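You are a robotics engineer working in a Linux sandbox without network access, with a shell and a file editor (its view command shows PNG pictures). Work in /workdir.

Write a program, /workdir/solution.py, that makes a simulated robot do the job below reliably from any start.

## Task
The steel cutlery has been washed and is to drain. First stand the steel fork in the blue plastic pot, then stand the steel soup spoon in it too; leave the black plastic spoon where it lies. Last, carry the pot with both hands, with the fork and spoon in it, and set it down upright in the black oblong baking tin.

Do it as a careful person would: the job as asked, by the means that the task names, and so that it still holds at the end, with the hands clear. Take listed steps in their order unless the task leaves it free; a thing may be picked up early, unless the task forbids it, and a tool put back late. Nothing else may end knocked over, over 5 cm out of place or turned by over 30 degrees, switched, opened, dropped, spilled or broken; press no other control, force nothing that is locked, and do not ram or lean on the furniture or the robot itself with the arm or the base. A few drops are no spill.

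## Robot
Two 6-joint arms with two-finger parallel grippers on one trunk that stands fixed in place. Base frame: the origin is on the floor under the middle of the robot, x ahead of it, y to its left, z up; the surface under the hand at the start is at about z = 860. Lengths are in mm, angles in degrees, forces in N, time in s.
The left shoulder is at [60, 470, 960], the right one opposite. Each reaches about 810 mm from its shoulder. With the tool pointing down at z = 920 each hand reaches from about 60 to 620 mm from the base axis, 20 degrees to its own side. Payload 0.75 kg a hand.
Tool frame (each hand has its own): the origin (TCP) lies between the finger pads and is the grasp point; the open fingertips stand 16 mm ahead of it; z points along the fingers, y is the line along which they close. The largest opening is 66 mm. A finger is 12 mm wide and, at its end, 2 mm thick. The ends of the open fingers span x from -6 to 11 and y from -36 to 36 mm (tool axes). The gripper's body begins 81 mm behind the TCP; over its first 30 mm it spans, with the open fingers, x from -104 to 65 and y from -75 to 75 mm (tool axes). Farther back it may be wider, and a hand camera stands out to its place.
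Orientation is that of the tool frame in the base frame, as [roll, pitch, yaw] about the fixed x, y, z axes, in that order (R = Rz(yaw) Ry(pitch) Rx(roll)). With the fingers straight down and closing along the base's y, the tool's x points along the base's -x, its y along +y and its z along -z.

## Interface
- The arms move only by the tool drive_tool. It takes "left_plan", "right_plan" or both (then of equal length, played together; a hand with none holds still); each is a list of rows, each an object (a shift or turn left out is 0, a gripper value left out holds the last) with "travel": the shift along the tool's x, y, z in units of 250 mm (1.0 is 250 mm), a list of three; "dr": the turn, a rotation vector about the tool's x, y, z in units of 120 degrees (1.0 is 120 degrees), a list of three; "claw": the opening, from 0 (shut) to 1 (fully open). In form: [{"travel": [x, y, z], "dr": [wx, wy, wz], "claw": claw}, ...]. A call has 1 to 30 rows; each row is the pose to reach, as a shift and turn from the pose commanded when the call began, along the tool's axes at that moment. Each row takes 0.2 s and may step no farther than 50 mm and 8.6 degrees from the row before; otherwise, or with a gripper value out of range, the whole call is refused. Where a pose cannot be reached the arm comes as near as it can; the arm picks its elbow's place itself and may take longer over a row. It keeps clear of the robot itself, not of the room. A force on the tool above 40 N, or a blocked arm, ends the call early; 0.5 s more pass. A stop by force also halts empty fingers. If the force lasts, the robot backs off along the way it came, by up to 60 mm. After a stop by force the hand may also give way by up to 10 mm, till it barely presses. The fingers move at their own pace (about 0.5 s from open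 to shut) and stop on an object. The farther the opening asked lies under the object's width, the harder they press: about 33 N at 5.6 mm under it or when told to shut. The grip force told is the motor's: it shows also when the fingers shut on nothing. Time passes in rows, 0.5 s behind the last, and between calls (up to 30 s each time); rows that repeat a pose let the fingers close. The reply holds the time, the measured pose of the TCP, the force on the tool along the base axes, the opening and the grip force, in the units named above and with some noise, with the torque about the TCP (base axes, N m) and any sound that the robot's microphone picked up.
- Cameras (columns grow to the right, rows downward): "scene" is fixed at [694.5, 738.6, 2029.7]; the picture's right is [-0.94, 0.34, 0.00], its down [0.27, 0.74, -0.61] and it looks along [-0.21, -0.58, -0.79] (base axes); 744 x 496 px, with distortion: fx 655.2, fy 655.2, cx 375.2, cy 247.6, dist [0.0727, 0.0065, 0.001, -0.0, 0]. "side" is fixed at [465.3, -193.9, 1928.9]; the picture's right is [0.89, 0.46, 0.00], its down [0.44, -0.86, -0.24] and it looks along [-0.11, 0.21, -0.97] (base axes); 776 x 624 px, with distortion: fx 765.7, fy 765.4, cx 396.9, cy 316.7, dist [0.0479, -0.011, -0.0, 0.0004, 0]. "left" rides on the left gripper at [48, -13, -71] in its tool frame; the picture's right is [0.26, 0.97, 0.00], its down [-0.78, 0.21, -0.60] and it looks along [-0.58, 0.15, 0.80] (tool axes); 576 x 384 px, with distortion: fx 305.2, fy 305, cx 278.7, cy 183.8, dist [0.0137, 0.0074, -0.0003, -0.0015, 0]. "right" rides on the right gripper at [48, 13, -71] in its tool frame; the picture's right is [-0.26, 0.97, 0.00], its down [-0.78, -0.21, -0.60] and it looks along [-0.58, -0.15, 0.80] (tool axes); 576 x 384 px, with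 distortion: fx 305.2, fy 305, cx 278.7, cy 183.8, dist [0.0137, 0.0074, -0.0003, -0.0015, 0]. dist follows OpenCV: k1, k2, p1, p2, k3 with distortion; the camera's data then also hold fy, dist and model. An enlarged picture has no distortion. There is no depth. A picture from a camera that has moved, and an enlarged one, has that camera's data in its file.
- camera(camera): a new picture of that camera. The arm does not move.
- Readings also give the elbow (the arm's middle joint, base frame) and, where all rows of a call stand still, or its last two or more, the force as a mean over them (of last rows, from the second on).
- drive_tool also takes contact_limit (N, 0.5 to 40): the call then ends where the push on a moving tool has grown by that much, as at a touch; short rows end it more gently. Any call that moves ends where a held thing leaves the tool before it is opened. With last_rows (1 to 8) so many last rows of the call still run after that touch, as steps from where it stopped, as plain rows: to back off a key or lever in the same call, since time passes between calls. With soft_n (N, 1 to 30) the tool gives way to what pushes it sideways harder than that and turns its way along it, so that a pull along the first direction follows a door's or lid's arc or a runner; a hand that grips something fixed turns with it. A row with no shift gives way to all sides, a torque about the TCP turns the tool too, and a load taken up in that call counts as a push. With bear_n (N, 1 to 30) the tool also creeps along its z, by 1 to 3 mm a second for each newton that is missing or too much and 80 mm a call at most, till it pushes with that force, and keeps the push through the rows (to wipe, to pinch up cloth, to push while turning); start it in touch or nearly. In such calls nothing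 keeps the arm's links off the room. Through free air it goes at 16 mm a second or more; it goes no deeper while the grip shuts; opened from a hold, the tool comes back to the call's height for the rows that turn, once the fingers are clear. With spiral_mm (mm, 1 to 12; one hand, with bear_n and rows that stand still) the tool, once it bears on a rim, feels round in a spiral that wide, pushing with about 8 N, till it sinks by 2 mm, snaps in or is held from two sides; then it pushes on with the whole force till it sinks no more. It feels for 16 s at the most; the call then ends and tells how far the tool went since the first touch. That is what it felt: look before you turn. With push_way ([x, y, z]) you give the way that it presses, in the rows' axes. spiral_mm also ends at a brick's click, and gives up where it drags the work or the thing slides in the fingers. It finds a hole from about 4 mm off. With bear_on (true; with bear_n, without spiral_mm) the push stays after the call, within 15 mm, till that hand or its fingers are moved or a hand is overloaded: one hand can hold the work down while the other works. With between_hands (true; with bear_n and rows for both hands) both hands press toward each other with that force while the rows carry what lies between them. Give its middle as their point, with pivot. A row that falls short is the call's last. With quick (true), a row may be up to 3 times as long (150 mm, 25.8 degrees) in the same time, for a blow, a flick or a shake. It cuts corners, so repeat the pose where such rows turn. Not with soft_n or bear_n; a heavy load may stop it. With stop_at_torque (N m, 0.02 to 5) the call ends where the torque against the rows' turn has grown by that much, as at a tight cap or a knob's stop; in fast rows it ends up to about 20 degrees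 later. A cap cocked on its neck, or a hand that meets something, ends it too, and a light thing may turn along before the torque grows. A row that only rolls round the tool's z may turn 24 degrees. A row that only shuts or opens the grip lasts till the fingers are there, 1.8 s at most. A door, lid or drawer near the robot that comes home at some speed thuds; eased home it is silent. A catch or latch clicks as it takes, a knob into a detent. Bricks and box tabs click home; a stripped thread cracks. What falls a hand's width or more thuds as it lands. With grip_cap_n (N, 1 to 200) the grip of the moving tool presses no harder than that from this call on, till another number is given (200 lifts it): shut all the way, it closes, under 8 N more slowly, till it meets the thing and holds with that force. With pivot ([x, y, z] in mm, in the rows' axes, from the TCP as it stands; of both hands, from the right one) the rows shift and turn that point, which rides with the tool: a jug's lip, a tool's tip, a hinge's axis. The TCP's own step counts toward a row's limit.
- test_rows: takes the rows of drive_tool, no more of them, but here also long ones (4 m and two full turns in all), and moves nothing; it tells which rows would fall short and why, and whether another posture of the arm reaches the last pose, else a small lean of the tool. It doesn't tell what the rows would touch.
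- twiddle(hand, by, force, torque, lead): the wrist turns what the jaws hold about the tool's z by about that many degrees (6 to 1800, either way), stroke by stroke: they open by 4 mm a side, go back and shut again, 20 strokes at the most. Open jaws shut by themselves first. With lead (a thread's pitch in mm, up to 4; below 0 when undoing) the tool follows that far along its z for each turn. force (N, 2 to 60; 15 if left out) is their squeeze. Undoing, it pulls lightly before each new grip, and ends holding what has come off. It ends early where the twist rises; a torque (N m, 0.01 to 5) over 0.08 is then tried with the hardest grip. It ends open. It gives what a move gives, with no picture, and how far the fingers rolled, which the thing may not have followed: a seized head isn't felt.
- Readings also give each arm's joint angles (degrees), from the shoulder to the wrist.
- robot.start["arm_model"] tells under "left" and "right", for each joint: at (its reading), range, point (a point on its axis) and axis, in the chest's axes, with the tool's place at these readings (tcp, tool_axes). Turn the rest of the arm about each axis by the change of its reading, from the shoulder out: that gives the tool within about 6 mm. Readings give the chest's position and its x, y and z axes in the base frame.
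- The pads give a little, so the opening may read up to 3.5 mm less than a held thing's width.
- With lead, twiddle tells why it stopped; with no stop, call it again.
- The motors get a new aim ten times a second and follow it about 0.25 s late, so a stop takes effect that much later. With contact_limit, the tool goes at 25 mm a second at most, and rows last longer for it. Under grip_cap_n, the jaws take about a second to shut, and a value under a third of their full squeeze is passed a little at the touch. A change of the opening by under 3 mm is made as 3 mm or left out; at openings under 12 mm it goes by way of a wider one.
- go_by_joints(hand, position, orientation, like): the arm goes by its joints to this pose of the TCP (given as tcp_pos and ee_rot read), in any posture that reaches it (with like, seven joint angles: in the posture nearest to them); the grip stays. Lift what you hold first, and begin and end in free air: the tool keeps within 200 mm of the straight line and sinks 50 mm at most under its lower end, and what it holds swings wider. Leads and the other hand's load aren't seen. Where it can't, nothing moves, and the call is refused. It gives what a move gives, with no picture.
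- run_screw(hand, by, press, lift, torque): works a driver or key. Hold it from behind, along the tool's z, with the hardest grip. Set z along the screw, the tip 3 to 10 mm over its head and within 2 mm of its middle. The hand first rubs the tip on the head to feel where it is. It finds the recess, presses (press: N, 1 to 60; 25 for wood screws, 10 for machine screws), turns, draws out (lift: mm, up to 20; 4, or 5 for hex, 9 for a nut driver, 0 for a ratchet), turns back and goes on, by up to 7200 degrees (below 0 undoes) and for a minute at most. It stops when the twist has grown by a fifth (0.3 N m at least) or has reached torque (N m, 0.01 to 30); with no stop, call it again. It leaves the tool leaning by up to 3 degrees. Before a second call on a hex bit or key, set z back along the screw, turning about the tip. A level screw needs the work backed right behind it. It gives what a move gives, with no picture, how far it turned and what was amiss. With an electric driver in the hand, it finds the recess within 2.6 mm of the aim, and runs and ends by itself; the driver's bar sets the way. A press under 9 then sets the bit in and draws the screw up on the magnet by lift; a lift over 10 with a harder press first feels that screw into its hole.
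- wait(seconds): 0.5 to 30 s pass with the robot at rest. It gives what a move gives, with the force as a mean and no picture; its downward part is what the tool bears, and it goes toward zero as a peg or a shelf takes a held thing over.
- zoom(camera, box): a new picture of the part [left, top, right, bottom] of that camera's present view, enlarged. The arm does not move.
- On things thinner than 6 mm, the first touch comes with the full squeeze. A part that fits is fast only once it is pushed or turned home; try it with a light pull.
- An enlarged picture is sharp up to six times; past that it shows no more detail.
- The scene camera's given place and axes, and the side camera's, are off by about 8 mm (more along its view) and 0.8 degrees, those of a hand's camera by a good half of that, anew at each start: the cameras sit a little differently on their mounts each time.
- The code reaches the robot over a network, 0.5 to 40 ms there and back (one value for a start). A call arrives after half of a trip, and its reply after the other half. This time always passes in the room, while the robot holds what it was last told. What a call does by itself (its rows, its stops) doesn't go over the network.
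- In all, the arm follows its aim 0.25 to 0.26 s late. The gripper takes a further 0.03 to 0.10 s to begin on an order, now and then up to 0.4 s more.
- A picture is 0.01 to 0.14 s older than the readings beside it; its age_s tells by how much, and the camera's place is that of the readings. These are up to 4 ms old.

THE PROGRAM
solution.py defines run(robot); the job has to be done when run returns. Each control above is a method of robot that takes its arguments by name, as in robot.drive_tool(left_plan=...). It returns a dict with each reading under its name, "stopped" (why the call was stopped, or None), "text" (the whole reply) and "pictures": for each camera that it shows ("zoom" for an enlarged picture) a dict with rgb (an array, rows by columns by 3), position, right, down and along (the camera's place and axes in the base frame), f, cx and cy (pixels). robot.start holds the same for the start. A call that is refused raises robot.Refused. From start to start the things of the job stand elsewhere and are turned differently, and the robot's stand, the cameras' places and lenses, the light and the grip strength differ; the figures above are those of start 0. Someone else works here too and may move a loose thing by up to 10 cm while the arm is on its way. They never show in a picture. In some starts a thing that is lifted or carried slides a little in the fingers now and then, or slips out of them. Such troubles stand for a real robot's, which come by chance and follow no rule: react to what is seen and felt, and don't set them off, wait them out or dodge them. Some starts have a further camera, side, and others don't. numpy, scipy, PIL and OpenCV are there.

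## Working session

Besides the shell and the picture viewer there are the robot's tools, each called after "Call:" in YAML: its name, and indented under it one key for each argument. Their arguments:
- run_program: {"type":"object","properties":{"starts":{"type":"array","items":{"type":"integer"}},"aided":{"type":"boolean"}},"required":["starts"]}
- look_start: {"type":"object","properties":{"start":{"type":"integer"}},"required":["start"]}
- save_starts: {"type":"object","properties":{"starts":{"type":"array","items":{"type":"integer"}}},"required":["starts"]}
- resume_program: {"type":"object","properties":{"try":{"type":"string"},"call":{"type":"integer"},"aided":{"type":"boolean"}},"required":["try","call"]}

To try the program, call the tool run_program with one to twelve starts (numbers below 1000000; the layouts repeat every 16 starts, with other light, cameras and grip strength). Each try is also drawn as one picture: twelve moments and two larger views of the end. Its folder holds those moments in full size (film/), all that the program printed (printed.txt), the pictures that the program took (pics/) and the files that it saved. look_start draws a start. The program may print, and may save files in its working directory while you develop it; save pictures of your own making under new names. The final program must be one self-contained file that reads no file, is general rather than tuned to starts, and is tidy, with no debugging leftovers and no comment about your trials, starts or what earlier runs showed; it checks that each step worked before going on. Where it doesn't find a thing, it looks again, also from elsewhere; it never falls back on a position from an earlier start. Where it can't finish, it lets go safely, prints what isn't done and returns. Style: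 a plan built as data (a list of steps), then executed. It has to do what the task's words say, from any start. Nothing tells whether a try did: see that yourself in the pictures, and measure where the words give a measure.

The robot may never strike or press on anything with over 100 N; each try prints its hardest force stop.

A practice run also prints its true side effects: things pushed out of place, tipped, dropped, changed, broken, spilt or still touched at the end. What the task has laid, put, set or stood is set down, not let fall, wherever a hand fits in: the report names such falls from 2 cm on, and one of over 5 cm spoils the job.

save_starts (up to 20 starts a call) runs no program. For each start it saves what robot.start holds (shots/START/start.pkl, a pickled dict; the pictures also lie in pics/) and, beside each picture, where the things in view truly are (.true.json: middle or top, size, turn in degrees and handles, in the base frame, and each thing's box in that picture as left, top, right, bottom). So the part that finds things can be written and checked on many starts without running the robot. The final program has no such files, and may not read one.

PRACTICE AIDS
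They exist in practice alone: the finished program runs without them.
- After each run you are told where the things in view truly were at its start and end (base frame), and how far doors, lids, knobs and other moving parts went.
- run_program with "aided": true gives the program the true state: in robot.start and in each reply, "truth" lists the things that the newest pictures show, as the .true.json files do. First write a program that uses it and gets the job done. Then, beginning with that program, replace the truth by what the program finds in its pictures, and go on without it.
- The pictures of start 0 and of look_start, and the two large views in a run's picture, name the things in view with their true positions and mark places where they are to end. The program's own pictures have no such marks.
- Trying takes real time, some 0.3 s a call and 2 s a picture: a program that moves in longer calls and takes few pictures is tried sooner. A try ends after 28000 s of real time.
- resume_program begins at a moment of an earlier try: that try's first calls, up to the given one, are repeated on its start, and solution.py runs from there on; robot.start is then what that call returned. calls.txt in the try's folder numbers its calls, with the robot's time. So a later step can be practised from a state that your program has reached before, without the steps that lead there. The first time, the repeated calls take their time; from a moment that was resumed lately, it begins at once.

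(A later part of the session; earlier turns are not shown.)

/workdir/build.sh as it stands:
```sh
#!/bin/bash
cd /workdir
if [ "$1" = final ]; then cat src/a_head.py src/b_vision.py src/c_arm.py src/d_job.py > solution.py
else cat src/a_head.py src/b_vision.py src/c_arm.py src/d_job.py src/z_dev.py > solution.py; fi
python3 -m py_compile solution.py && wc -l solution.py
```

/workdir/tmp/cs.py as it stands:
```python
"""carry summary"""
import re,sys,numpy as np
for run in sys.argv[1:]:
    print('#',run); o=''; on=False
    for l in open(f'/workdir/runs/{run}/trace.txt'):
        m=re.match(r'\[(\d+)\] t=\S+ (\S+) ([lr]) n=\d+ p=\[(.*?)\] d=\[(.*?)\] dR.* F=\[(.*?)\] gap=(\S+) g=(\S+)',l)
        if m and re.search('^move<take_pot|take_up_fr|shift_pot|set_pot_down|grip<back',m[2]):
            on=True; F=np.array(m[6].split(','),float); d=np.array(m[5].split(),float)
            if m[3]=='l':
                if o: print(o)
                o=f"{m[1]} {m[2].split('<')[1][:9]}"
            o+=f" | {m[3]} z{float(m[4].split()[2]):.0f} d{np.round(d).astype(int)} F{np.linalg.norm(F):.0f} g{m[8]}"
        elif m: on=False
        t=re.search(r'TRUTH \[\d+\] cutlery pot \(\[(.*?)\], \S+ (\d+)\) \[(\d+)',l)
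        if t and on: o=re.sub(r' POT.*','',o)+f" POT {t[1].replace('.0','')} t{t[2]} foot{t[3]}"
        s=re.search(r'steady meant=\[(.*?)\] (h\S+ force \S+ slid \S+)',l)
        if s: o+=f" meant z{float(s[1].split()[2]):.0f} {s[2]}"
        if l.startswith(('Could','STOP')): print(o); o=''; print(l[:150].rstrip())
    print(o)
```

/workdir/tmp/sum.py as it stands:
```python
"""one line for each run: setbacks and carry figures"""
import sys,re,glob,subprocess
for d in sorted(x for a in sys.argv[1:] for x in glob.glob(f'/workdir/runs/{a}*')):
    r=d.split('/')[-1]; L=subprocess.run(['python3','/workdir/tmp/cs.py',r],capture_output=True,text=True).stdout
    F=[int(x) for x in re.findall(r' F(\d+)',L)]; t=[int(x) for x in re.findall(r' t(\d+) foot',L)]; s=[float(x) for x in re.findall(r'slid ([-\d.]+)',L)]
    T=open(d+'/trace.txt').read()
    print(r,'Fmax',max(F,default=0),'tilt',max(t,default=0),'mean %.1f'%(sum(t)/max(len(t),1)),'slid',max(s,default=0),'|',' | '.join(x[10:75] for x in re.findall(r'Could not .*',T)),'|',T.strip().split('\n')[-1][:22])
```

Call:
run_program:
  starts: [148,158,159,160,161,162,163,164,165,166,167,168]

```text
start 148: the program ran to its end; ended at 307 s after 262 calls; force stops 0; side effects: none; picture: runs/057_start148/film.png
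truly, at the start (base frame, mm): fork middle [304.0, 112.0, 863.0], turned -4.0 degrees; cutlery pot middle [356.0, 0.0, 918.0], turned -90.0 degrees; soup spoon middle [311.0, -199.0, 863.0], turned -2.0 degrees; pie tin middle [554.0, -65.0, 877.0], turned -95.0 degrees; salad spoon middle [326.0, 300.0, 863.0], turned -90.0 degrees
truly, at the end (base frame, mm): fork middle [555.0, -62.0, 945.0], turned 161.0 degrees; cutlery pot middle [535.0, -62.0, 922.0], turned -89.0 degrees; soup spoon middle [551.0, -70.0, 948.0], turned 179.0 degrees; pie tin middle [554.0, -65.0, 877.0], turned -95.0 degrees; salad spoon middle [326.0, 300.0, 863.0], turned -90.0 degrees; mug middle [377.0, 607.0, 905.0], turned -100.0 degrees
truly, parts that move: utensil drawer slides from 0 (shut) to 351 (open) mm: 0 at the start, 0 to 0 on the way, 0 at the end; cutlery drawer slides from 0 (shut) to 351 (open) mm: 0 at the start, 0 to 0 on the way, 0 at the end
[262] The pot stands in the tin with the fork and the spoon in it.

start 158: the program ran to its end; ended at 364 s after 313 calls; force stops 0; side effects: none; picture: runs/057_start158/film.png
truly, at the start (base frame, mm): fork middle [263.0, 169.0, 863.0], turned -154.0 degrees; cutlery pot middle [366.0, 50.0, 918.0], turned -90.0 degrees; soup spoon middle [313.0, -117.0, 863.0], turned 67.0 degrees; pie tin middle [588.0, 65.0, 877.0], turned 104.0 degrees; salad spoon middle [336.0, 350.0, 863.0], turned -90.0 degrees
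truly, at the end (base frame, mm): fork middle [591.0, 83.0, 945.0], turned 167.0 degrees; cutlery pot middle [571.0, 83.0, 922.0], turned -87.0 degrees; soup spoon middle [589.0, 77.0, 949.0], turned -164.0 degrees; pie tin middle [588.0, 65.0, 877.0], turned 105.0 degrees; salad spoon middle [336.0, 350.0, 863.0], turned -90.0 degrees
truly, parts that move: cutlery drawer slides from 0 (shut) to 351 (open) mm: 0 at the start, 0 to 0 on the way, 0 at the end; utensil drawer slides from 0 (shut) to 351 (open) mm: 0 at the start, 0 to 0 on the way, 0 at the end; towel drawer slides from 0 (shut) to 351 (open) mm: 0 at the start, 0 to 0 on the way, 0 at the end
[20] Could not pick up the fork: the fork is no longer under the hand.
[101] Could not pick up the spoon: the spoon is not where it was seen.
[313] The pot stands in the tin with the fork and the spoon in it.

start 159: the program ran to its end; ended at 361 s after 290 calls; force stops 0; side effects: none; picture: runs/057_start159/film.png
truly, at the start (base frame, mm): fork middle [289.0, 191.0, 863.0], turned -169.0 degrees; cutlery pot middle [386.0, -48.0, 918.0], turned -153.0 degrees; soup spoon middle [244.0, 46.0, 863.0], turned 77.0 degrees; pie tin middle [611.0, -80.0, 877.0], turned -95.0 degrees; salad spoon middle [347.0, 350.0, 863.0], turned -90.0 degrees
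truly, at the end (base frame, mm): fork middle [600.0, -47.0, 949.0], turned 145.0 degrees; cutlery pot middle [579.0, -36.0, 922.0], turned -153.0 degrees; soup spoon middle [600.0, -35.0, 946.0], turned 153.0 degrees; pie tin middle [611.0, -80.0, 877.0], turned -95.0 degrees; salad spoon middle [347.0, 350.0, 863.0], turned -90.0 degrees
truly, parts that move: cutlery drawer slides from 0 (shut) to 351 (open) mm: 0 at the start, 0 to 0 on the way, 0 at the end; utensil drawer slides from 0 (shut) to 351 (open) mm: 0 at the start, 0 to 0 on the way, 0 at the end; towel drawer slides from 0 (shut) to 351 (open) mm: 0 at the start, 0 to 0 on the way, 0 at the end
[16] Could not pick up the fork: the fork is no longer under the hand.
[290] The pot stands in the tin with the fork and the spoon in it.

start 160: the program ran to its end; ended at 338 s after 284 calls; force stops 0; side effects: none; picture: runs/057_start160/film.png
truly, at the start (base frame, mm): fork middle [294.0, 180.0, 863.0], turned -90.0 degrees; cutlery pot middle [372.0, 57.0, 918.0], turned -92.0 degrees; soup spoon middle [368.0, -143.0, 863.0], turned -97.0 degrees; pie tin middle [631.0, 47.0, 877.0], turned 99.0 degrees; salad spoon middle [324.0, 350.0, 863.0], turned -90.0 degrees
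truly, at the end (base frame, mm): fork middle [622.0, 39.0, 946.0], turned 156.0 degrees; cutlery pot middle [599.0, 39.0, 922.0], turned -91.0 degrees; soup spoon middle [614.0, 52.0, 945.0], turned -150.0 degrees; pie tin middle [631.0, 47.0, 877.0], turned 99.0 degrees; salad spoon middle [324.0, 350.0, 863.0], turned -90.0 degrees
truly, parts that move: cutlery drawer slides from 0 (shut) to 351 (open) mm: 0 at the start, 0 to 0 on the way, 0 at the end
[284] The pot stands in the tin with the fork and the spoon in it.

start 161: the program ran to its end; ended at 411 s after 334 calls; force stops 0; side effects: none; picture: runs/057_start161/film.png
truly, at the start (base frame, mm): fork middle [273.0, 229.0, 863.0], turned 102.0 degrees; cutlery pot middle [374.0, 100.0, 918.0], turned -90.0 degrees; soup spoon middle [275.0, -124.0, 863.0], turned -107.0 degrees; pie tin middle [620.0, 81.0, 877.0], turned 101.0 degrees; salad spoon middle [344.0, 400.0, 863.0], turned -90.0 degrees
truly, at the end (base frame, mm): fork middle [591.0, 45.0, 948.0], turned 174.0 degrees; cutlery pot middle [567.0, 48.0, 922.0], turned -86.0 degrees; soup spoon middle [584.0, 38.0, 947.0], turned 168.0 degrees; pie tin middle [620.0, 81.0, 877.0], turned 101.0 degrees; salad spoon middle [344.0, 400.0, 863.0], turned -90.0 degrees
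[33] STOP time: 49.7 | left_tcp_pos: [280.2, 180.6, 937.5] | left_ee_rot: [-179.7, -0.1, -73.4] | left_contact_force: [-0.1, 0.4, 0.5] | left_wrist_torque: [-0.09, 0.02, 0.02] | left_finger_gap: 0.0 | left_gripper_force: 26.3 | left_jo
[33] Could not pick up the fork: stopped in row 7 (left hand): the held thing left the tool; the commanded pose is now the measured one.
[34] Could not stand the fork in the pot: the fork is not in the hand.
[48] Could not pick up the fork: the fork is no longer under the hand.
[334] The pot stands in the tin with the fork and the spoon in it.

start 162: the program ran to its end; ended at 320 s after 265 calls; force stops 0; side effects: none; picture: runs/057_start162/film.png
truly, at the start (base frame, mm): fork middle [279.0, 187.0, 863.0], turned -89.0 degrees; cutlery pot middle [376.0, 50.0, 918.0], turned -90.0 degrees; soup spoon middle [276.0, -53.0, 862.0], turned 15.0 degrees; pie tin middle [610.0, 13.0, 877.0], turned 0.0 degrees; salad spoon middle [346.0, 350.0, 863.0], turned -90.0 degrees; drinking bottle cap middle [600.0, 510.0, 1077.0], turned -90.0 degrees
truly, at the end (base frame, mm): fork middle [586.0, 41.0, 947.0], turned -136.0 degrees; cutlery pot middle [580.0, 18.0, 922.0], turned -69.0 degrees; soup spoon middle [579.0, 37.0, 945.0], turned -98.0 degrees; pie tin middle [610.0, 13.0, 877.0], turned 0.0 degrees; salad spoon middle [346.0, 350.0, 863.0], turned -90.0 degrees
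truly, parts that move: utensil drawer slides from 0 (shut) to 351 (open) mm: 0 at the start, 0 to 0 on the way, 0 at the end
[184] Could not lift the pot: it has slid between the fingers.
[265] The pot stands in the tin with the fork and the spoon in it.

start 163: the program ran to its end; ended at 449 s after 373 calls; force stops 0; side effects: none; picture: runs/057_start163/film.png
truly, at the start (base frame, mm): fork middle [309.0, 127.0, 863.0], turned 104.0 degrees; cutlery pot middle [302.0, -37.0, 918.0], turned -100.0 degrees; soup spoon middle [366.0, -187.0, 863.0], turned -35.0 degrees; pie tin middle [646.0, -33.0, 877.0], turned 78.0 degrees; salad spoon middle [380.0, 300.0, 863.0], turned -90.0 degrees
truly, at the end (base frame, mm): fork middle [602.0, -62.0, 946.0], turned -155.0 degrees; cutlery pot middle [579.0, -60.0, 922.0], turned -92.0 degrees; soup spoon middle [596.0, -64.0, 947.0], turned 172.0 degrees; pie tin middle [646.0, -33.0, 877.0], turned 78.0 degrees; salad spoon middle [380.0, 300.0, 863.0], turned -90.0 degrees
truly, parts that move: utensil drawer slides from 0 (shut) to 351 (open) mm: 0 at the start, 0 to 0 on the way, 0 at the end
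[74] Could not stand the fork in the pot: this grip on the fork will not do.
[107] STOP time: 147.9 | left_tcp_pos: [445.2, 221.2, 934.8] | left_ee_rot: [180.0, 9.9, 79.9] | left_contact_force: [-2.9, 1.5, -1.6] | left_wrist_torque: [-0.03, -0.28, 0.05] | left_finger_gap: 0.0 | left_gripper_force: 24.0 | left_jo
[107] Could not pick up the fork: stopped in row 7 (left hand): the held thing left the tool; the commanded pose is now the measured one.
[108] Could not stand the fork in the pot: the fork is not in the hand.
[373] The pot stands in the tin with the fork and the spoon in it.

start 164: the program ran to its end; ended at 323 s after 277 calls; force stops 0; side effects: none; picture: runs/057_start164/film.png
truly, at the start (base frame, mm): fork middle [304.0, 112.0, 863.0], turned -4.0 degrees; cutlery pot middle [356.0, 0.0, 918.0], turned -90.0 degrees; soup spoon middle [311.0, -199.0, 863.0], turned -2.0 degrees; pie tin middle [554.0, -65.0, 877.0], turned -95.0 degrees; salad spoon middle [326.0, 300.0, 863.0], turned -90.0 degrees
truly, at the end (base frame, mm): fork middle [557.0, -43.0, 946.0], turned 158.0 degrees; cutlery pot middle [535.0, -44.0, 922.0], turned -88.0 degrees; soup spoon middle [552.0, -37.0, 946.0], turned -154.0 degrees; pie tin middle [554.0, -65.0, 877.0], turned -95.0 degrees; salad spoon middle [326.0, 300.0, 863.0], turned -90.0 degrees; mug middle [377.0, 607.0, 905.0], turned -100.0 degrees
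truly, parts that move: utensil drawer slides from 0 (shut) to 351 (open) mm: 0 at the start, 0 to 0 on the way, 0 at the end; cutlery drawer slides from 0 (shut) to 351 (open) mm: 0 at the start, 0 to 0 on the way, 0 at the end
[14] Could not pick up the fork: the fork is no longer under the hand.
[277] The pot stands in the tin with the fork and the spoon in it.

start 165: the program ran to its end; ended at 333 s after 290 calls; force stops 0; side effects: none; picture: runs/057_start165/film.png
truly, at the start (base frame, mm): fork middle [364.0, 225.0, 863.0], turned -12.0 degrees; cutlery pot middle [265.0, 132.0, 918.0], turned -4.0 degrees; soup spoon middle [309.0, -162.0, 863.0], turned 174.0 degrees; pie tin middle [571.0, 24.0, 877.0], turned -86.0 degrees; salad spoon middle [324.0, 400.0, 863.0], turned -90.0 degrees
truly, at the end (base frame, mm): fork middle [578.0, 9.0, 945.0], turned 176.0 degrees; cutlery pot middle [558.0, 3.0, 922.0], turned -2.0 degrees; soup spoon middle [563.0, 22.0, 946.0], turned -115.0 degrees; pie tin middle [571.0, 24.0, 877.0], turned -86.0 degrees; salad spoon middle [324.0, 400.0, 863.0], turned -90.0 degrees
truly, parts that move: cutlery drawer slides from 0 (shut) to 351 (open) mm: 0 at the start, 0 to 0 on the way, 0 at the end; utensil drawer slides from 0 (shut) to 351 (open) mm: 0 at the start, 0 to 0 on the way, 0 at the end; towel drawer slides from 0 (shut) to 351 (open) mm: 0 at the start, 0 to 0 on the way, 0 at the end
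[23] Could not pick up the fork: the fork is no longer under the hand.
[290] The pot stands in the tin with the fork and the spoon in it.

start 166: the program ran to its end; ended at 368 s after 299 calls; force stops 0; side effects: none; picture: runs/057_start166/film.png
truly, at the start (base frame, mm): fork middle [258.0, 180.0, 863.0], turned 86.0 degrees; cutlery pot middle [387.0, 50.0, 918.0], turned -90.0 degrees; soup spoon middle [361.0, -145.0, 863.0], turned 75.0 degrees; pie tin middle [575.0, -36.0, 877.0], turned 88.0 degrees; salad spoon middle [357.0, 350.0, 863.0], turned -90.0 degrees
truly, at the end (base frame, mm): fork middle [591.0, -11.0, 945.0], turned 164.0 degrees; cutlery pot middle [572.0, -9.0, 922.0], turned -90.0 degrees; soup spoon middle [567.0, 13.0, 948.0], turned -113.0 degrees; pie tin middle [575.0, -36.0, 877.0], turned 88.0 degrees; salad spoon middle [357.0, 350.0, 863.0], turned -90.0 degrees
truly, parts that move: towel drawer slides from 0 (shut) to 351 (open) mm: 0 at the start, 0 to 0 on the way, 0 at the end
[30] STOP time: 46.6 | left_tcp_pos: [255.5, 97.5, 919.9] | left_ee_rot: [179.8, 0.0, -92.5] | left_contact_force: [-1.0, 1.6, -0.5] | left_wrist_torque: [-0.22, -0.04, 0.01] | left_finger_gap: 0.0 | left_gripper_force: 17.1 | left_joi
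[30] Could not pick up the fork: stopped in row 6 (left hand): the held thing left the tool; the commanded pose is now the measured one.
[31] Could not stand the fork in the pot: the fork is not in the hand.
[209] Could not lift the pot: it has slid between the fingers.
[299] The pot stands in the tin with the fork and the spoon in it.

start 167: the program ran to its end; ended at 343 s after 283 calls; force stops 0; side effects: none; picture: runs/057_start167/film.png
truly, at the start (base frame, mm): fork middle [281.0, 168.0, 863.0], turned -171.0 degrees; cutlery pot middle [353.0, 50.0, 918.0], turned -90.0 degrees; soup spoon middle [319.0, -172.0, 863.0], turned -15.0 degrees; pie tin middle [596.0, 170.0, 877.0], turned -67.0 degrees; salad spoon middle [323.0, 350.0, 863.0], turned -90.0 degrees
truly, at the end (base frame, mm): fork middle [562.0, 116.0, 947.0], turned 153.0 degrees; cutlery pot middle [542.0, 127.0, 922.0], turned -106.0 degrees; soup spoon middle [555.0, 110.0, 947.0], turned 158.0 degrees; pie tin middle [596.0, 170.0, 877.0], turned -67.0 degrees; salad spoon middle [323.0, 350.0, 863.0], turned -90.0 degrees
truly, parts that move: utensil drawer slides from 0 (shut) to 351 (open) mm: 0 at the start, 0 to 0 on the way, 0 at the end
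[14] Could not pick up the fork: the fork is no longer under the hand.
[184] Could not lift the pot: it has slid between the fingers.
[283] The pot stands in the tin with the fork and the spoon in it.

start 168: the program ran to its end; ended at 307 s after 271 calls; force stops 0; side effects: none; picture: runs/057_start168/film.png
truly, at the start (base frame, mm): fork middle [279.0, 193.0, 863.0], turned 173.0 degrees; cutlery pot middle [388.0, 50.0, 918.0], turned -90.0 degrees; soup spoon middle [350.0, -149.0, 863.0], turned 88.0 degrees; pie tin middle [597.0, 175.0, 877.0], turned -88.0 degrees; salad spoon middle [358.0, 350.0, 863.0], turned -90.0 degrees; drinking bottle cap middle [600.0, 510.0, 1077.0], turned -90.0 degrees
truly, at the end (base frame, mm): fork middle [563.0, 110.0, 947.0], turned 170.0 degrees; cutlery pot middle [545.0, 107.0, 922.0], turned -86.0 degrees; soup spoon middle [550.0, 128.0, 947.0], turned -129.0 degrees; pie tin middle [597.0, 175.0, 877.0], turned -88.0 degrees; salad spoon middle [358.0, 350.0, 863.0], turned -90.0 degrees
[271] The pot stands in the tin with the fork and the spoon in it.
```

View /workdir/runs/057_start163/film.png

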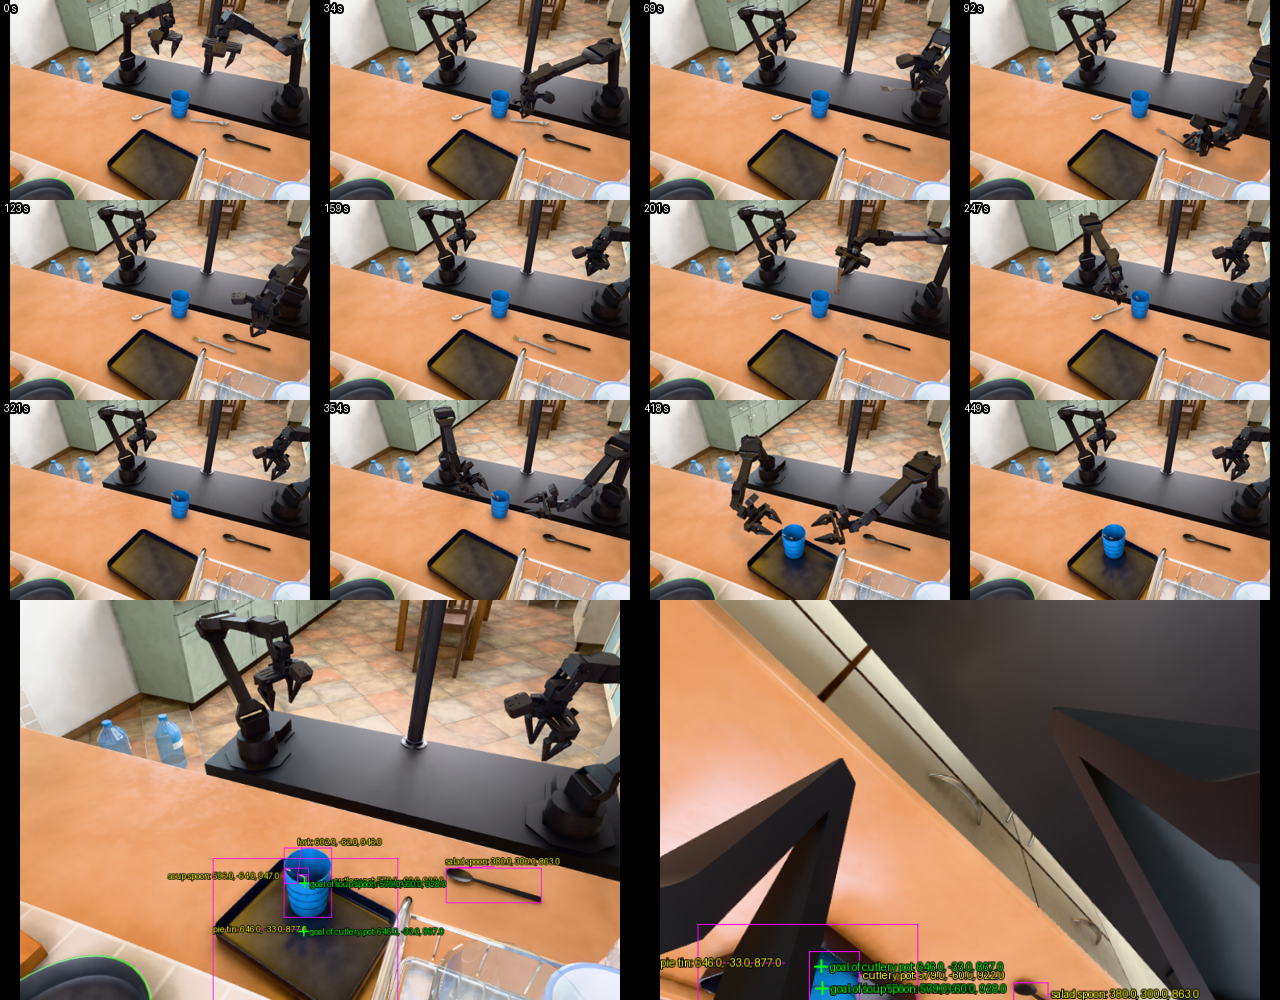

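```bash
cd /workdir && cp -r src src_057 && python3 tmp/sum.py 057
```

```text
057_start148 Fmax 26 tilt 0 mean 0.0 slid 0.0 |  | The pot stands in the 
057_start158 Fmax 27 tilt 0 mean 0.0 slid 0.0 | pick up the fork: the fork is no longer under the hand. | pick up the spoon: the spoon is not where it was seen. | The pot stands in the 
057_start159 Fmax 30 tilt 0 mean 0.0 slid 0.0 | pick up the fork: the fork is no longer under the hand. | The pot stands in the 
057_start160 Fmax 30 tilt 0 mean 0.0 slid 0.0 |  | The pot stands in the 
057_start161 Fmax 28 tilt 0 mean 0.0 slid 0.0 | pick up the fork: stopped in row 7 (left hand): the held thing le | stand the fork in the pot: the fork is not in the hand. | pick up the fork: the fork is no longer under the hand. | The pot stands in the 
057_start162 Fmax 26 tilt 0 mean 0.0 slid 6.1 | lift the pot: it has slid between the fingers. | The pot stands in the 
057_start163 Fmax 27 tilt 0 mean 0.0 slid 0.0 | stand the fork in the pot: this grip on the fork will not do. | pick up the fork: stopped in row 7 (left hand): the held thing le | stand the fork in the pot: the fork is not in the hand. | The pot stands in the 
057_start164 Fmax 26 tilt 0 mean 0.0 slid 0.0 | pick up the fork: the fork is no longer under the hand. | The pot stands in the 
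057_start165 Fmax 28 tilt 0 mean 0.0 slid 0.0 | pick up the fork: the fork is no longer under the hand. | The pot stands in the 
057_start166 Fmax 27 tilt 0 mean 0.0 slid 6.6 | pick up the fork: stopped in row 6 (left hand): the held thing le | stand the fork in the pot: the fork is not in the hand. | lift the pot: it has slid between the fingers. | The pot stands in the 
057_start167 Fmax 31 tilt 0 mean 0.0 slid 6.7 | pick up the fork: the fork is no longer under the hand. | lift the pot: it has slid between the fingers. | The pot stands in the 
057_start168 Fmax 29 tilt 0 mean 0.0 slid 0.0 |  | The pot stands in the 
```

```bash
cd /workdir && ./build.sh final && grep -n "open(\|pickle\|truth\|DEV" solution.py; md5sum solution.py; cp solution.py tmp/final_058.py
```

```text
1859 solution.py
55e9deea402544aa6320a154a8327f5a  solution.py
```

Call:
run_program:
  starts: [1001,1002,1003,1004,1005,1006,1007,1008,1009,1010,1011,1012]

```text
start 1001: the program ran to its end; ended at 330 s after 269 calls; force stops 0; side effects: none; picture: runs/058_start1001/film.png
truly, at the start (base frame, mm): fork middle [294.0, 180.0, 863.0], turned -90.0 degrees; cutlery pot middle [387.0, 103.0, 918.0], turned 108.0 degrees; soup spoon middle [369.0, -168.0, 863.0], turned -95.0 degrees; pie tin middle [594.0, 80.0, 877.0], turned -90.0 degrees; salad spoon middle [324.0, 350.0, 863.0], turned -90.0 degrees
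truly, at the end (base frame, mm): fork middle [595.0, 66.0, 945.0], turned 175.0 degrees; cutlery pot middle [575.0, 60.0, 922.0], turned 106.0 degrees; soup spoon middle [590.0, 64.0, 947.0], turned -155.0 degrees; pie tin middle [594.0, 80.0, 877.0], turned -91.0 degrees; salad spoon middle [324.0, 350.0, 863.0], turned -90.0 degrees
The pot stands in the tin with the fork and the spoon in it.

start 1002: the program ran to its end; ended at 308 s after 265 calls; force stops 0; side effects: none; picture: runs/058_start1002/film.png
truly, at the start (base frame, mm): fork middle [303.0, 180.0, 863.0], turned -90.0 degrees; cutlery pot middle [386.0, 129.0, 918.0], turned -17.0 degrees; soup spoon middle [427.0, -106.0, 863.0], turned 92.0 degrees; pie tin middle [605.0, 119.0, 877.0], turned -90.0 degrees; salad spoon middle [333.0, 350.0, 863.0], turned -90.0 degrees
truly, at the end (base frame, mm): fork middle [569.0, 60.0, 945.0], turned 174.0 degrees; cutlery pot middle [549.0, 55.0, 922.0], turned -15.0 degrees; soup spoon middle [565.0, 59.0, 949.0], turned -146.0 degrees; pie tin middle [605.0, 119.0, 877.0], turned -90.0 degrees; salad spoon middle [333.0, 350.0, 863.0], turned -90.0 degrees
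truly, parts that move: cutlery drawer slides from 0 (shut) to 351 (open) mm: 0 at the start, 0 to 0 on the way, 0 at the end; utensil drawer slides from 0 (shut) to 351 (open) mm: 0 at the start, 0 to 0 on the way, 0 at the end; towel drawer slides from 0 (shut) to 351 (open) mm: 0 at the start, 0 to 0 on the way, 0 at the end
The pot stands in the tin with the fork and the spoon in it.

start 1003: the program ran to its end; ended at 384 s after 338 calls; force stops 0; side effects: none; picture: runs/058_start1003/film.png
truly, at the start (base frame, mm): fork middle [288.0, 234.0, 863.0], turned -28.0 degrees; cutlery pot middle [275.0, 99.0, 918.0], turned 23.0 degrees; soup spoon middle [320.0, -155.0, 863.0], turned 169.0 degrees; pie tin middle [636.0, 95.0, 877.0], turned -88.0 degrees; salad spoon middle [352.0, 400.0, 863.0], turned -90.0 degrees
truly, at the end (base frame, mm): fork middle [600.0, 63.0, 945.0], turned 133.0 degrees; cutlery pot middle [581.0, 73.0, 922.0], turned 4.0 degrees; soup spoon middle [597.0, 85.0, 946.0], turned -152.0 degrees; pie tin middle [636.0, 95.0, 877.0], turned -88.0 degrees; salad spoon middle [352.0, 400.0, 863.0], turned -90.0 degrees
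truly, parts that move: cutlery drawer slides from 0 (shut) to 351 (open) mm: 0 at the start, 0 to 0 on the way, 0 at the end; utensil drawer slides from 0 (shut) to 351 (open) mm: 0 at the start, 0 to 0 on the way, 0 at the end
Could not pick up the fork: the fork is no longer under the hand.
Could not stand the fork in the pot: the pot is not under the hand.
Could not pick up the spoon: stopped in row 7 (right hand): the held thing left the tool; the commanded pose is now the measured one.
Could not stand the spoon in the pot: the spoon is not in the hand.
Could not set the pot down in the tin: it has slid between the fingers.
The pot stands in the tin with the fork and the spoon in it.

start 1004: the program ran to its end; ended at 302 s after 260 calls; force stops 0; side effects: none; picture: runs/058_start1004/film.png
truly, at the start (base frame, mm): fork middle [294.0, 230.0, 863.0], turned -90.0 degrees; cutlery pot middle [381.0, 177.0, 918.0], turned -123.0 degrees; soup spoon middle [271.0, -64.0, 863.0], turned -112.0 degrees; pie tin middle [632.0, 204.0, 877.0], turned -82.0 degrees; salad spoon middle [324.0, 400.0, 863.0], turned -90.0 degrees; drinking bottle cap middle [600.0, 560.0, 1077.0], turned -90.0 degrees
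truly, at the end (base frame, mm): fork middle [609.0, 110.0, 948.0], turned 160.0 degrees; cutlery pot middle [586.0, 120.0, 922.0], turned -138.0 degrees; soup spoon middle [599.0, 105.0, 947.0], turned 153.0 degrees; pie tin middle [632.0, 204.0, 877.0], turned -82.0 degrees; salad spoon middle [324.0, 400.0, 863.0], turned -90.0 degrees
Could not lift the pot: it has slid between the fingers.
The pot stands in the tin with the fork and the spoon in it.

start 1005: the program ran to its end; ended at 479 s after 362 calls; force stops 0; side effects: none; picture: runs/058_start1005/film.png
truly, at the start (base frame, mm): fork middle [290.0, 156.0, 863.0], turned 10.0 degrees; cutlery pot middle [353.0, 50.0, 918.0], turned -90.0 degrees; soup spoon middle [291.0, -184.0, 863.0], turned -104.0 degrees; pie tin middle [603.0, 39.0, 877.0], turned 86.0 degrees; salad spoon middle [323.0, 350.0, 863.0], turned -90.0 degrees
truly, at the end (base frame, mm): fork middle [587.0, -2.0, 946.0], turned 152.0 degrees; cutlery pot middle [565.0, -1.0, 922.0], turned -96.0 degrees; soup spoon middle [581.0, 10.0, 945.0], turned -158.0 degrees; pie tin middle [603.0, 39.0, 877.0], turned 86.0 degrees; salad spoon middle [323.0, 350.0, 863.0], turned -90.0 degrees
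truly, parts that move: utensil drawer slides from 0 (shut) to 351 (open) mm: 0 at the start, 0 to 0 on the way, 0 at the end; cutlery drawer slides from 0 (shut) to 351 (open) mm: 0 at the start, 0 to 0 on the way, 0 at the end
Could not stand the fork in the pot: the fork has swung in the fingers.
Could not stand the fork in the pot: this grip on the fork will not do.
Could not pick up the fork: the fork is no longer under the hand.
The pot stands in the tin with the fork and the spoon in it.

start 1006: the program ran to its end; ended at 343 s after 286 calls; force stops 0; side effects: none; picture: runs/058_start1006/film.png
truly, at the start (base frame, mm): fork middle [263.0, 169.0, 863.0], turned -154.0 degrees; cutlery pot middle [366.0, 50.0, 918.0], turned -90.0 degrees; soup spoon middle [313.0, -117.0, 863.0], turned 67.0 degrees; pie tin middle [588.0, 65.0, 877.0], turned 104.0 degrees; salad spoon middle [336.0, 350.0, 863.0], turned -90.0 degrees; drinking bottle cap middle [600.0, 510.0, 1077.0], turned -90.0 degrees
truly, at the end (base frame, mm): fork middle [562.0, 76.0, 945.0], turned 167.0 degrees; cutlery pot middle [541.0, 75.0, 922.0], turned -78.0 degrees; soup spoon middle [563.0, 69.0, 955.0], turned -145.0 degrees; pie tin middle [588.0, 65.0, 877.0], turned 104.0 degrees; salad spoon middle [336.0, 350.0, 863.0], turned -90.0 degrees; mug middle [377.0, 657.0, 905.0], turned -100.0 degrees
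Could not pick up the fork: the fork is no longer under the hand.
The pot stands in the tin with the fork and the spoon in it.

start 1007: the program ran to its end; ended at 344 s after 269 calls; force stops 0; side effects: none; picture: runs/058_start1007/film.png
truly, at the start (base frame, mm): fork middle [289.0, 191.0, 863.0], turned -169.0 degrees; cutlery pot middle [386.0, -48.0, 918.0], turned -153.0 degrees; soup spoon middle [244.0, 46.0, 863.0], turned 77.0 degrees; pie tin middle [611.0, -80.0, 877.0], turned -95.0 degrees; salad spoon middle [347.0, 350.0, 863.0], turned -90.0 degrees
truly, at the end (base frame, mm): fork middle [586.0, -56.0, 947.0], turned 139.0 degrees; cutlery pot middle [576.0, -35.0, 922.0], turned -153.0 degrees; soup spoon middle [591.0, -45.0, 946.0], turned 137.0 degrees; pie tin middle [611.0, -80.0, 877.0], turned -95.0 degrees; salad spoon middle [347.0, 350.0, 863.0], turned -90.0 degrees
truly, parts that move: cutlery drawer slides from 0 (shut) to 351 (open) mm: 0 at the start, 0 to 0 on the way, 0 at the end; utensil drawer slides from 0 (shut) to 351 (open) mm: 0 at the start, 0 to 0 on the way, 0 at the end
Could not pick up the fork: the fork is no longer under the hand.
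The pot stands in the tin with the fork and the spoon in it.

start 1008: the program ran to its end; ended at 340 s after 276 calls; force stops 0; side effects: none; picture: runs/058_start1008/film.png
truly, at the start (base frame, mm): fork middle [294.0, 180.0, 863.0], turned -90.0 degrees; cutlery pot middle [372.0, 57.0, 918.0], turned -92.0 degrees; soup spoon middle [368.0, -143.0, 863.0], turned -97.0 degrees; pie tin middle [631.0, 47.0, 877.0], turned 99.0 degrees; salad spoon middle [324.0, 350.0, 863.0], turned -90.0 degrees
truly, at the end (base frame, mm): fork middle [620.0, 44.0, 947.0], turned 163.0 degrees; cutlery pot middle [599.0, 40.0, 922.0], turned -95.0 degrees; soup spoon middle [612.0, 55.0, 946.0], turned -154.0 degrees; pie tin middle [631.0, 47.0, 877.0], turned 99.0 degrees; salad spoon middle [324.0, 350.0, 863.0], turned -90.0 degrees
truly, parts that move: cutlery drawer slides from 0 (shut) to 351 (open) mm: 0 at the start, 0 to 0 on the way, 0 at the end
Could not lift the pot: it has slid between the fingers.
The pot stands in the tin with the fork and the spoon in it.

start 1009: the program ran to its end; ended at 340 s after 286 calls; force stops 0; side effects: none; picture: runs/058_start1009/film.png
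truly, at the start (base frame, mm): fork middle [273.0, 229.0, 863.0], turned 102.0 degrees; cutlery pot middle [374.0, 100.0, 918.0], turned -90.0 degrees; soup spoon middle [275.0, -124.0, 863.0], turned -107.0 degrees; pie tin middle [620.0, 81.0, 877.0], turned 101.0 degrees; salad spoon middle [344.0, 400.0, 863.0], turned -90.0 degrees
truly, at the end (base frame, mm): fork middle [607.0, 50.0, 948.0], turned 167.0 degrees; cutlery pot middle [582.0, 53.0, 922.0], turned -86.0 degrees; soup spoon middle [598.0, 43.0, 946.0], turned 159.0 degrees; pie tin middle [620.0, 81.0, 877.0], turned 101.0 degrees; salad spoon middle [344.0, 400.0, 863.0], turned -90.0 degrees
truly, parts that move: utensil drawer slides from 0 (shut) to 351 (open) mm: 0 at the start, 0 to 0 on the way, 0 at the end; cutlery drawer slides from 0 (shut) to 351 (open) mm: 0 at the start, 0 to 0 on the way, 0 at the end
The pot stands in the tin with the fork and the spoon in it.

start 1010: the program ran to its end; ended at 378 s after 317 calls; force stops 0; side effects: none; picture: runs/058_start1010/film.png
truly, at the start (base frame, mm): fork middle [279.0, 187.0, 863.0], turned -89.0 degrees; cutlery pot middle [376.0, 50.0, 918.0], turned -90.0 degrees; soup spoon middle [276.0, -53.0, 862.0], turned 15.0 degrees; pie tin middle [610.0, 13.0, 877.0], turned 0.0 degrees; salad spoon middle [346.0, 350.0, 863.0], turned -90.0 degrees
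truly, at the end (base frame, mm): fork middle [590.0, 1.0, 947.0], turned -174.0 degrees; cutlery pot middle [567.0, -4.0, 922.0], turned -95.0 degrees; soup spoon middle [578.0, 13.0, 946.0], turned -150.0 degrees; pie tin middle [610.0, 13.0, 877.0], turned 0.0 degrees; salad spoon middle [346.0, 350.0, 863.0], turned -90.0 degrees
truly, parts that move: cutlery drawer slides from 0 (shut) to 351 (open) mm: 0 at the start, 0 to 0 on the way, 0 at the end; utensil drawer slides from 0 (shut) to 351 (open) mm: 0 at the start, 0 to 0 on the way, 0 at the end
Could not pick up the fork: the fork is no longer under the hand.
Could not stand the fork in the pot: stopped in row 5 (left hand): the held thing left the tool; the commanded pose is now the measured one.
Could not stand the fork in the pot: the fork is not in the hand.
Could not lift the pot: it has slid between the fingers.
The pot stands in the tin with the fork and the spoon in it.

start 1011: the program ran to its end; ended at 343 s after 282 calls; force stops 0; side effects: none; picture: runs/058_start1011/film.png
truly, at the start (base frame, mm): fork middle [309.0, 127.0, 863.0], turned 104.0 degrees; cutlery pot middle [302.0, -37.0, 918.0], turned -100.0 degrees; soup spoon middle [366.0, -187.0, 863.0], turned -35.0 degrees; pie tin middle [646.0, -33.0, 877.0], turned 78.0 degrees; salad spoon middle [380.0, 300.0, 863.0], turned -90.0 degrees
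truly, at the end (base frame, mm): fork middle [610.0, -19.0, 948.0], turned -172.0 degrees; cutlery pot middle [586.0, -19.0, 922.0], turned -97.0 degrees; soup spoon middle [603.0, -16.0, 947.0], turned -176.0 degrees; pie tin middle [646.0, -33.0, 877.0], turned 78.0 degrees; salad spoon middle [380.0, 300.0, 863.0], turned -90.0 degrees
truly, parts that move: utensil drawer slides from 0 (shut) to 351 (open) mm: 0 at the start, 0 to 0 on the way, 0 at the end
The pot stands in the tin with the fork and the spoon in it.

start 1012: the program ran to its end; ended at 293 s after 252 calls; force stops 0; side effects: none; picture: runs/058_start1012/film.png
truly, at the start (base frame, mm): fork middle [304.0, 112.0, 863.0], turned -4.0 degrees; cutlery pot middle [356.0, 0.0, 918.0], turned -90.0 degrees; soup spoon middle [311.0, -199.0, 863.0], turned -2.0 degrees; pie tin middle [554.0, -65.0, 877.0], turned -95.0 degrees; salad spoon middle [326.0, 300.0, 863.0], turned -90.0 degrees
truly, at the end (base frame, mm): fork middle [561.0, -67.0, 946.0], turned -153.0 degrees; cutlery pot middle [538.0, -66.0, 922.0], turned -89.0 degrees; soup spoon middle [555.0, -73.0, 946.0], turned 166.0 degrees; pie tin middle [554.0, -65.0, 877.0], turned -95.0 degrees; salad spoon middle [326.0, 300.0, 863.0], turned -90.0 degrees
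truly, parts that move: utensil drawer slides from 0 (shut) to 351 (open) mm: 0 at the start, 0 to 0 on the way, 0 at the end; cutlery drawer slides from 0 (shut) to 351 (open) mm: 0 at the start, 0 to 0 on the way, 0 at the end
The pot stands in the tin with the fork and the spoon in it.
```

```bash
cd /workdir && ls runs/058_start1001 runs/058_start1001/film && cat > tmp/ends.py <<'E'
import sys,glob,cv2,numpy as np
ims=[]
for d in sorted(glob.glob(f'/workdir/runs/{sys.argv[1]}_*')):
    f=sorted(glob.glob(d+'/pics/*scene.png'))[-1]; g=sorted(glob.glob(d+'/pics/*side.png'))
    im=cv2.imread(f); h,w=im.shape[:2]
    b=im.astype(float); m=((b[...,0]>1.6*b[...,2]+20)&(b[...,0]>120)); m[:int(h*.42)]=0
    n,l,s,c=cv2.connectedComponentsWithStats(m.astype(np.uint8)); k=1+s[1:,4].argmax(); x,y=c[k].astype(int)
    p=np.pad(im,((200,200),(200,200),(0,0)))[y+200-90:y+200+110,x+200-130:x+200+200]
    p=cv2.resize(p,None,fx=1.4,fy=1.4); cv2.putText(p,d.split('start')[-1],(5,20),0,.7,(255,255,255),2); ims.append(p)
while len(ims)%4: ims.append(0*ims[0])
cv2.imwrite('/workdir/tmp/ends.png',np.vstack([np.hstack(ims[i:i+4]) for i in range(0,len(ims),4)]))
E
python3 tmp/ends.py 058
```

```text
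runs/058_start1001:
calls.txt
film
film.png
pics
printed.txt
solution.py

runs/058_start1001/film:
00_0s.png
01_19s.png
02_35s.png
03_62s.png
04_91s.png
05_110s.png
06_134s.png
07_171s.png
08_202s.png
09_246s.png
10_283s.png
11_330s.png
```

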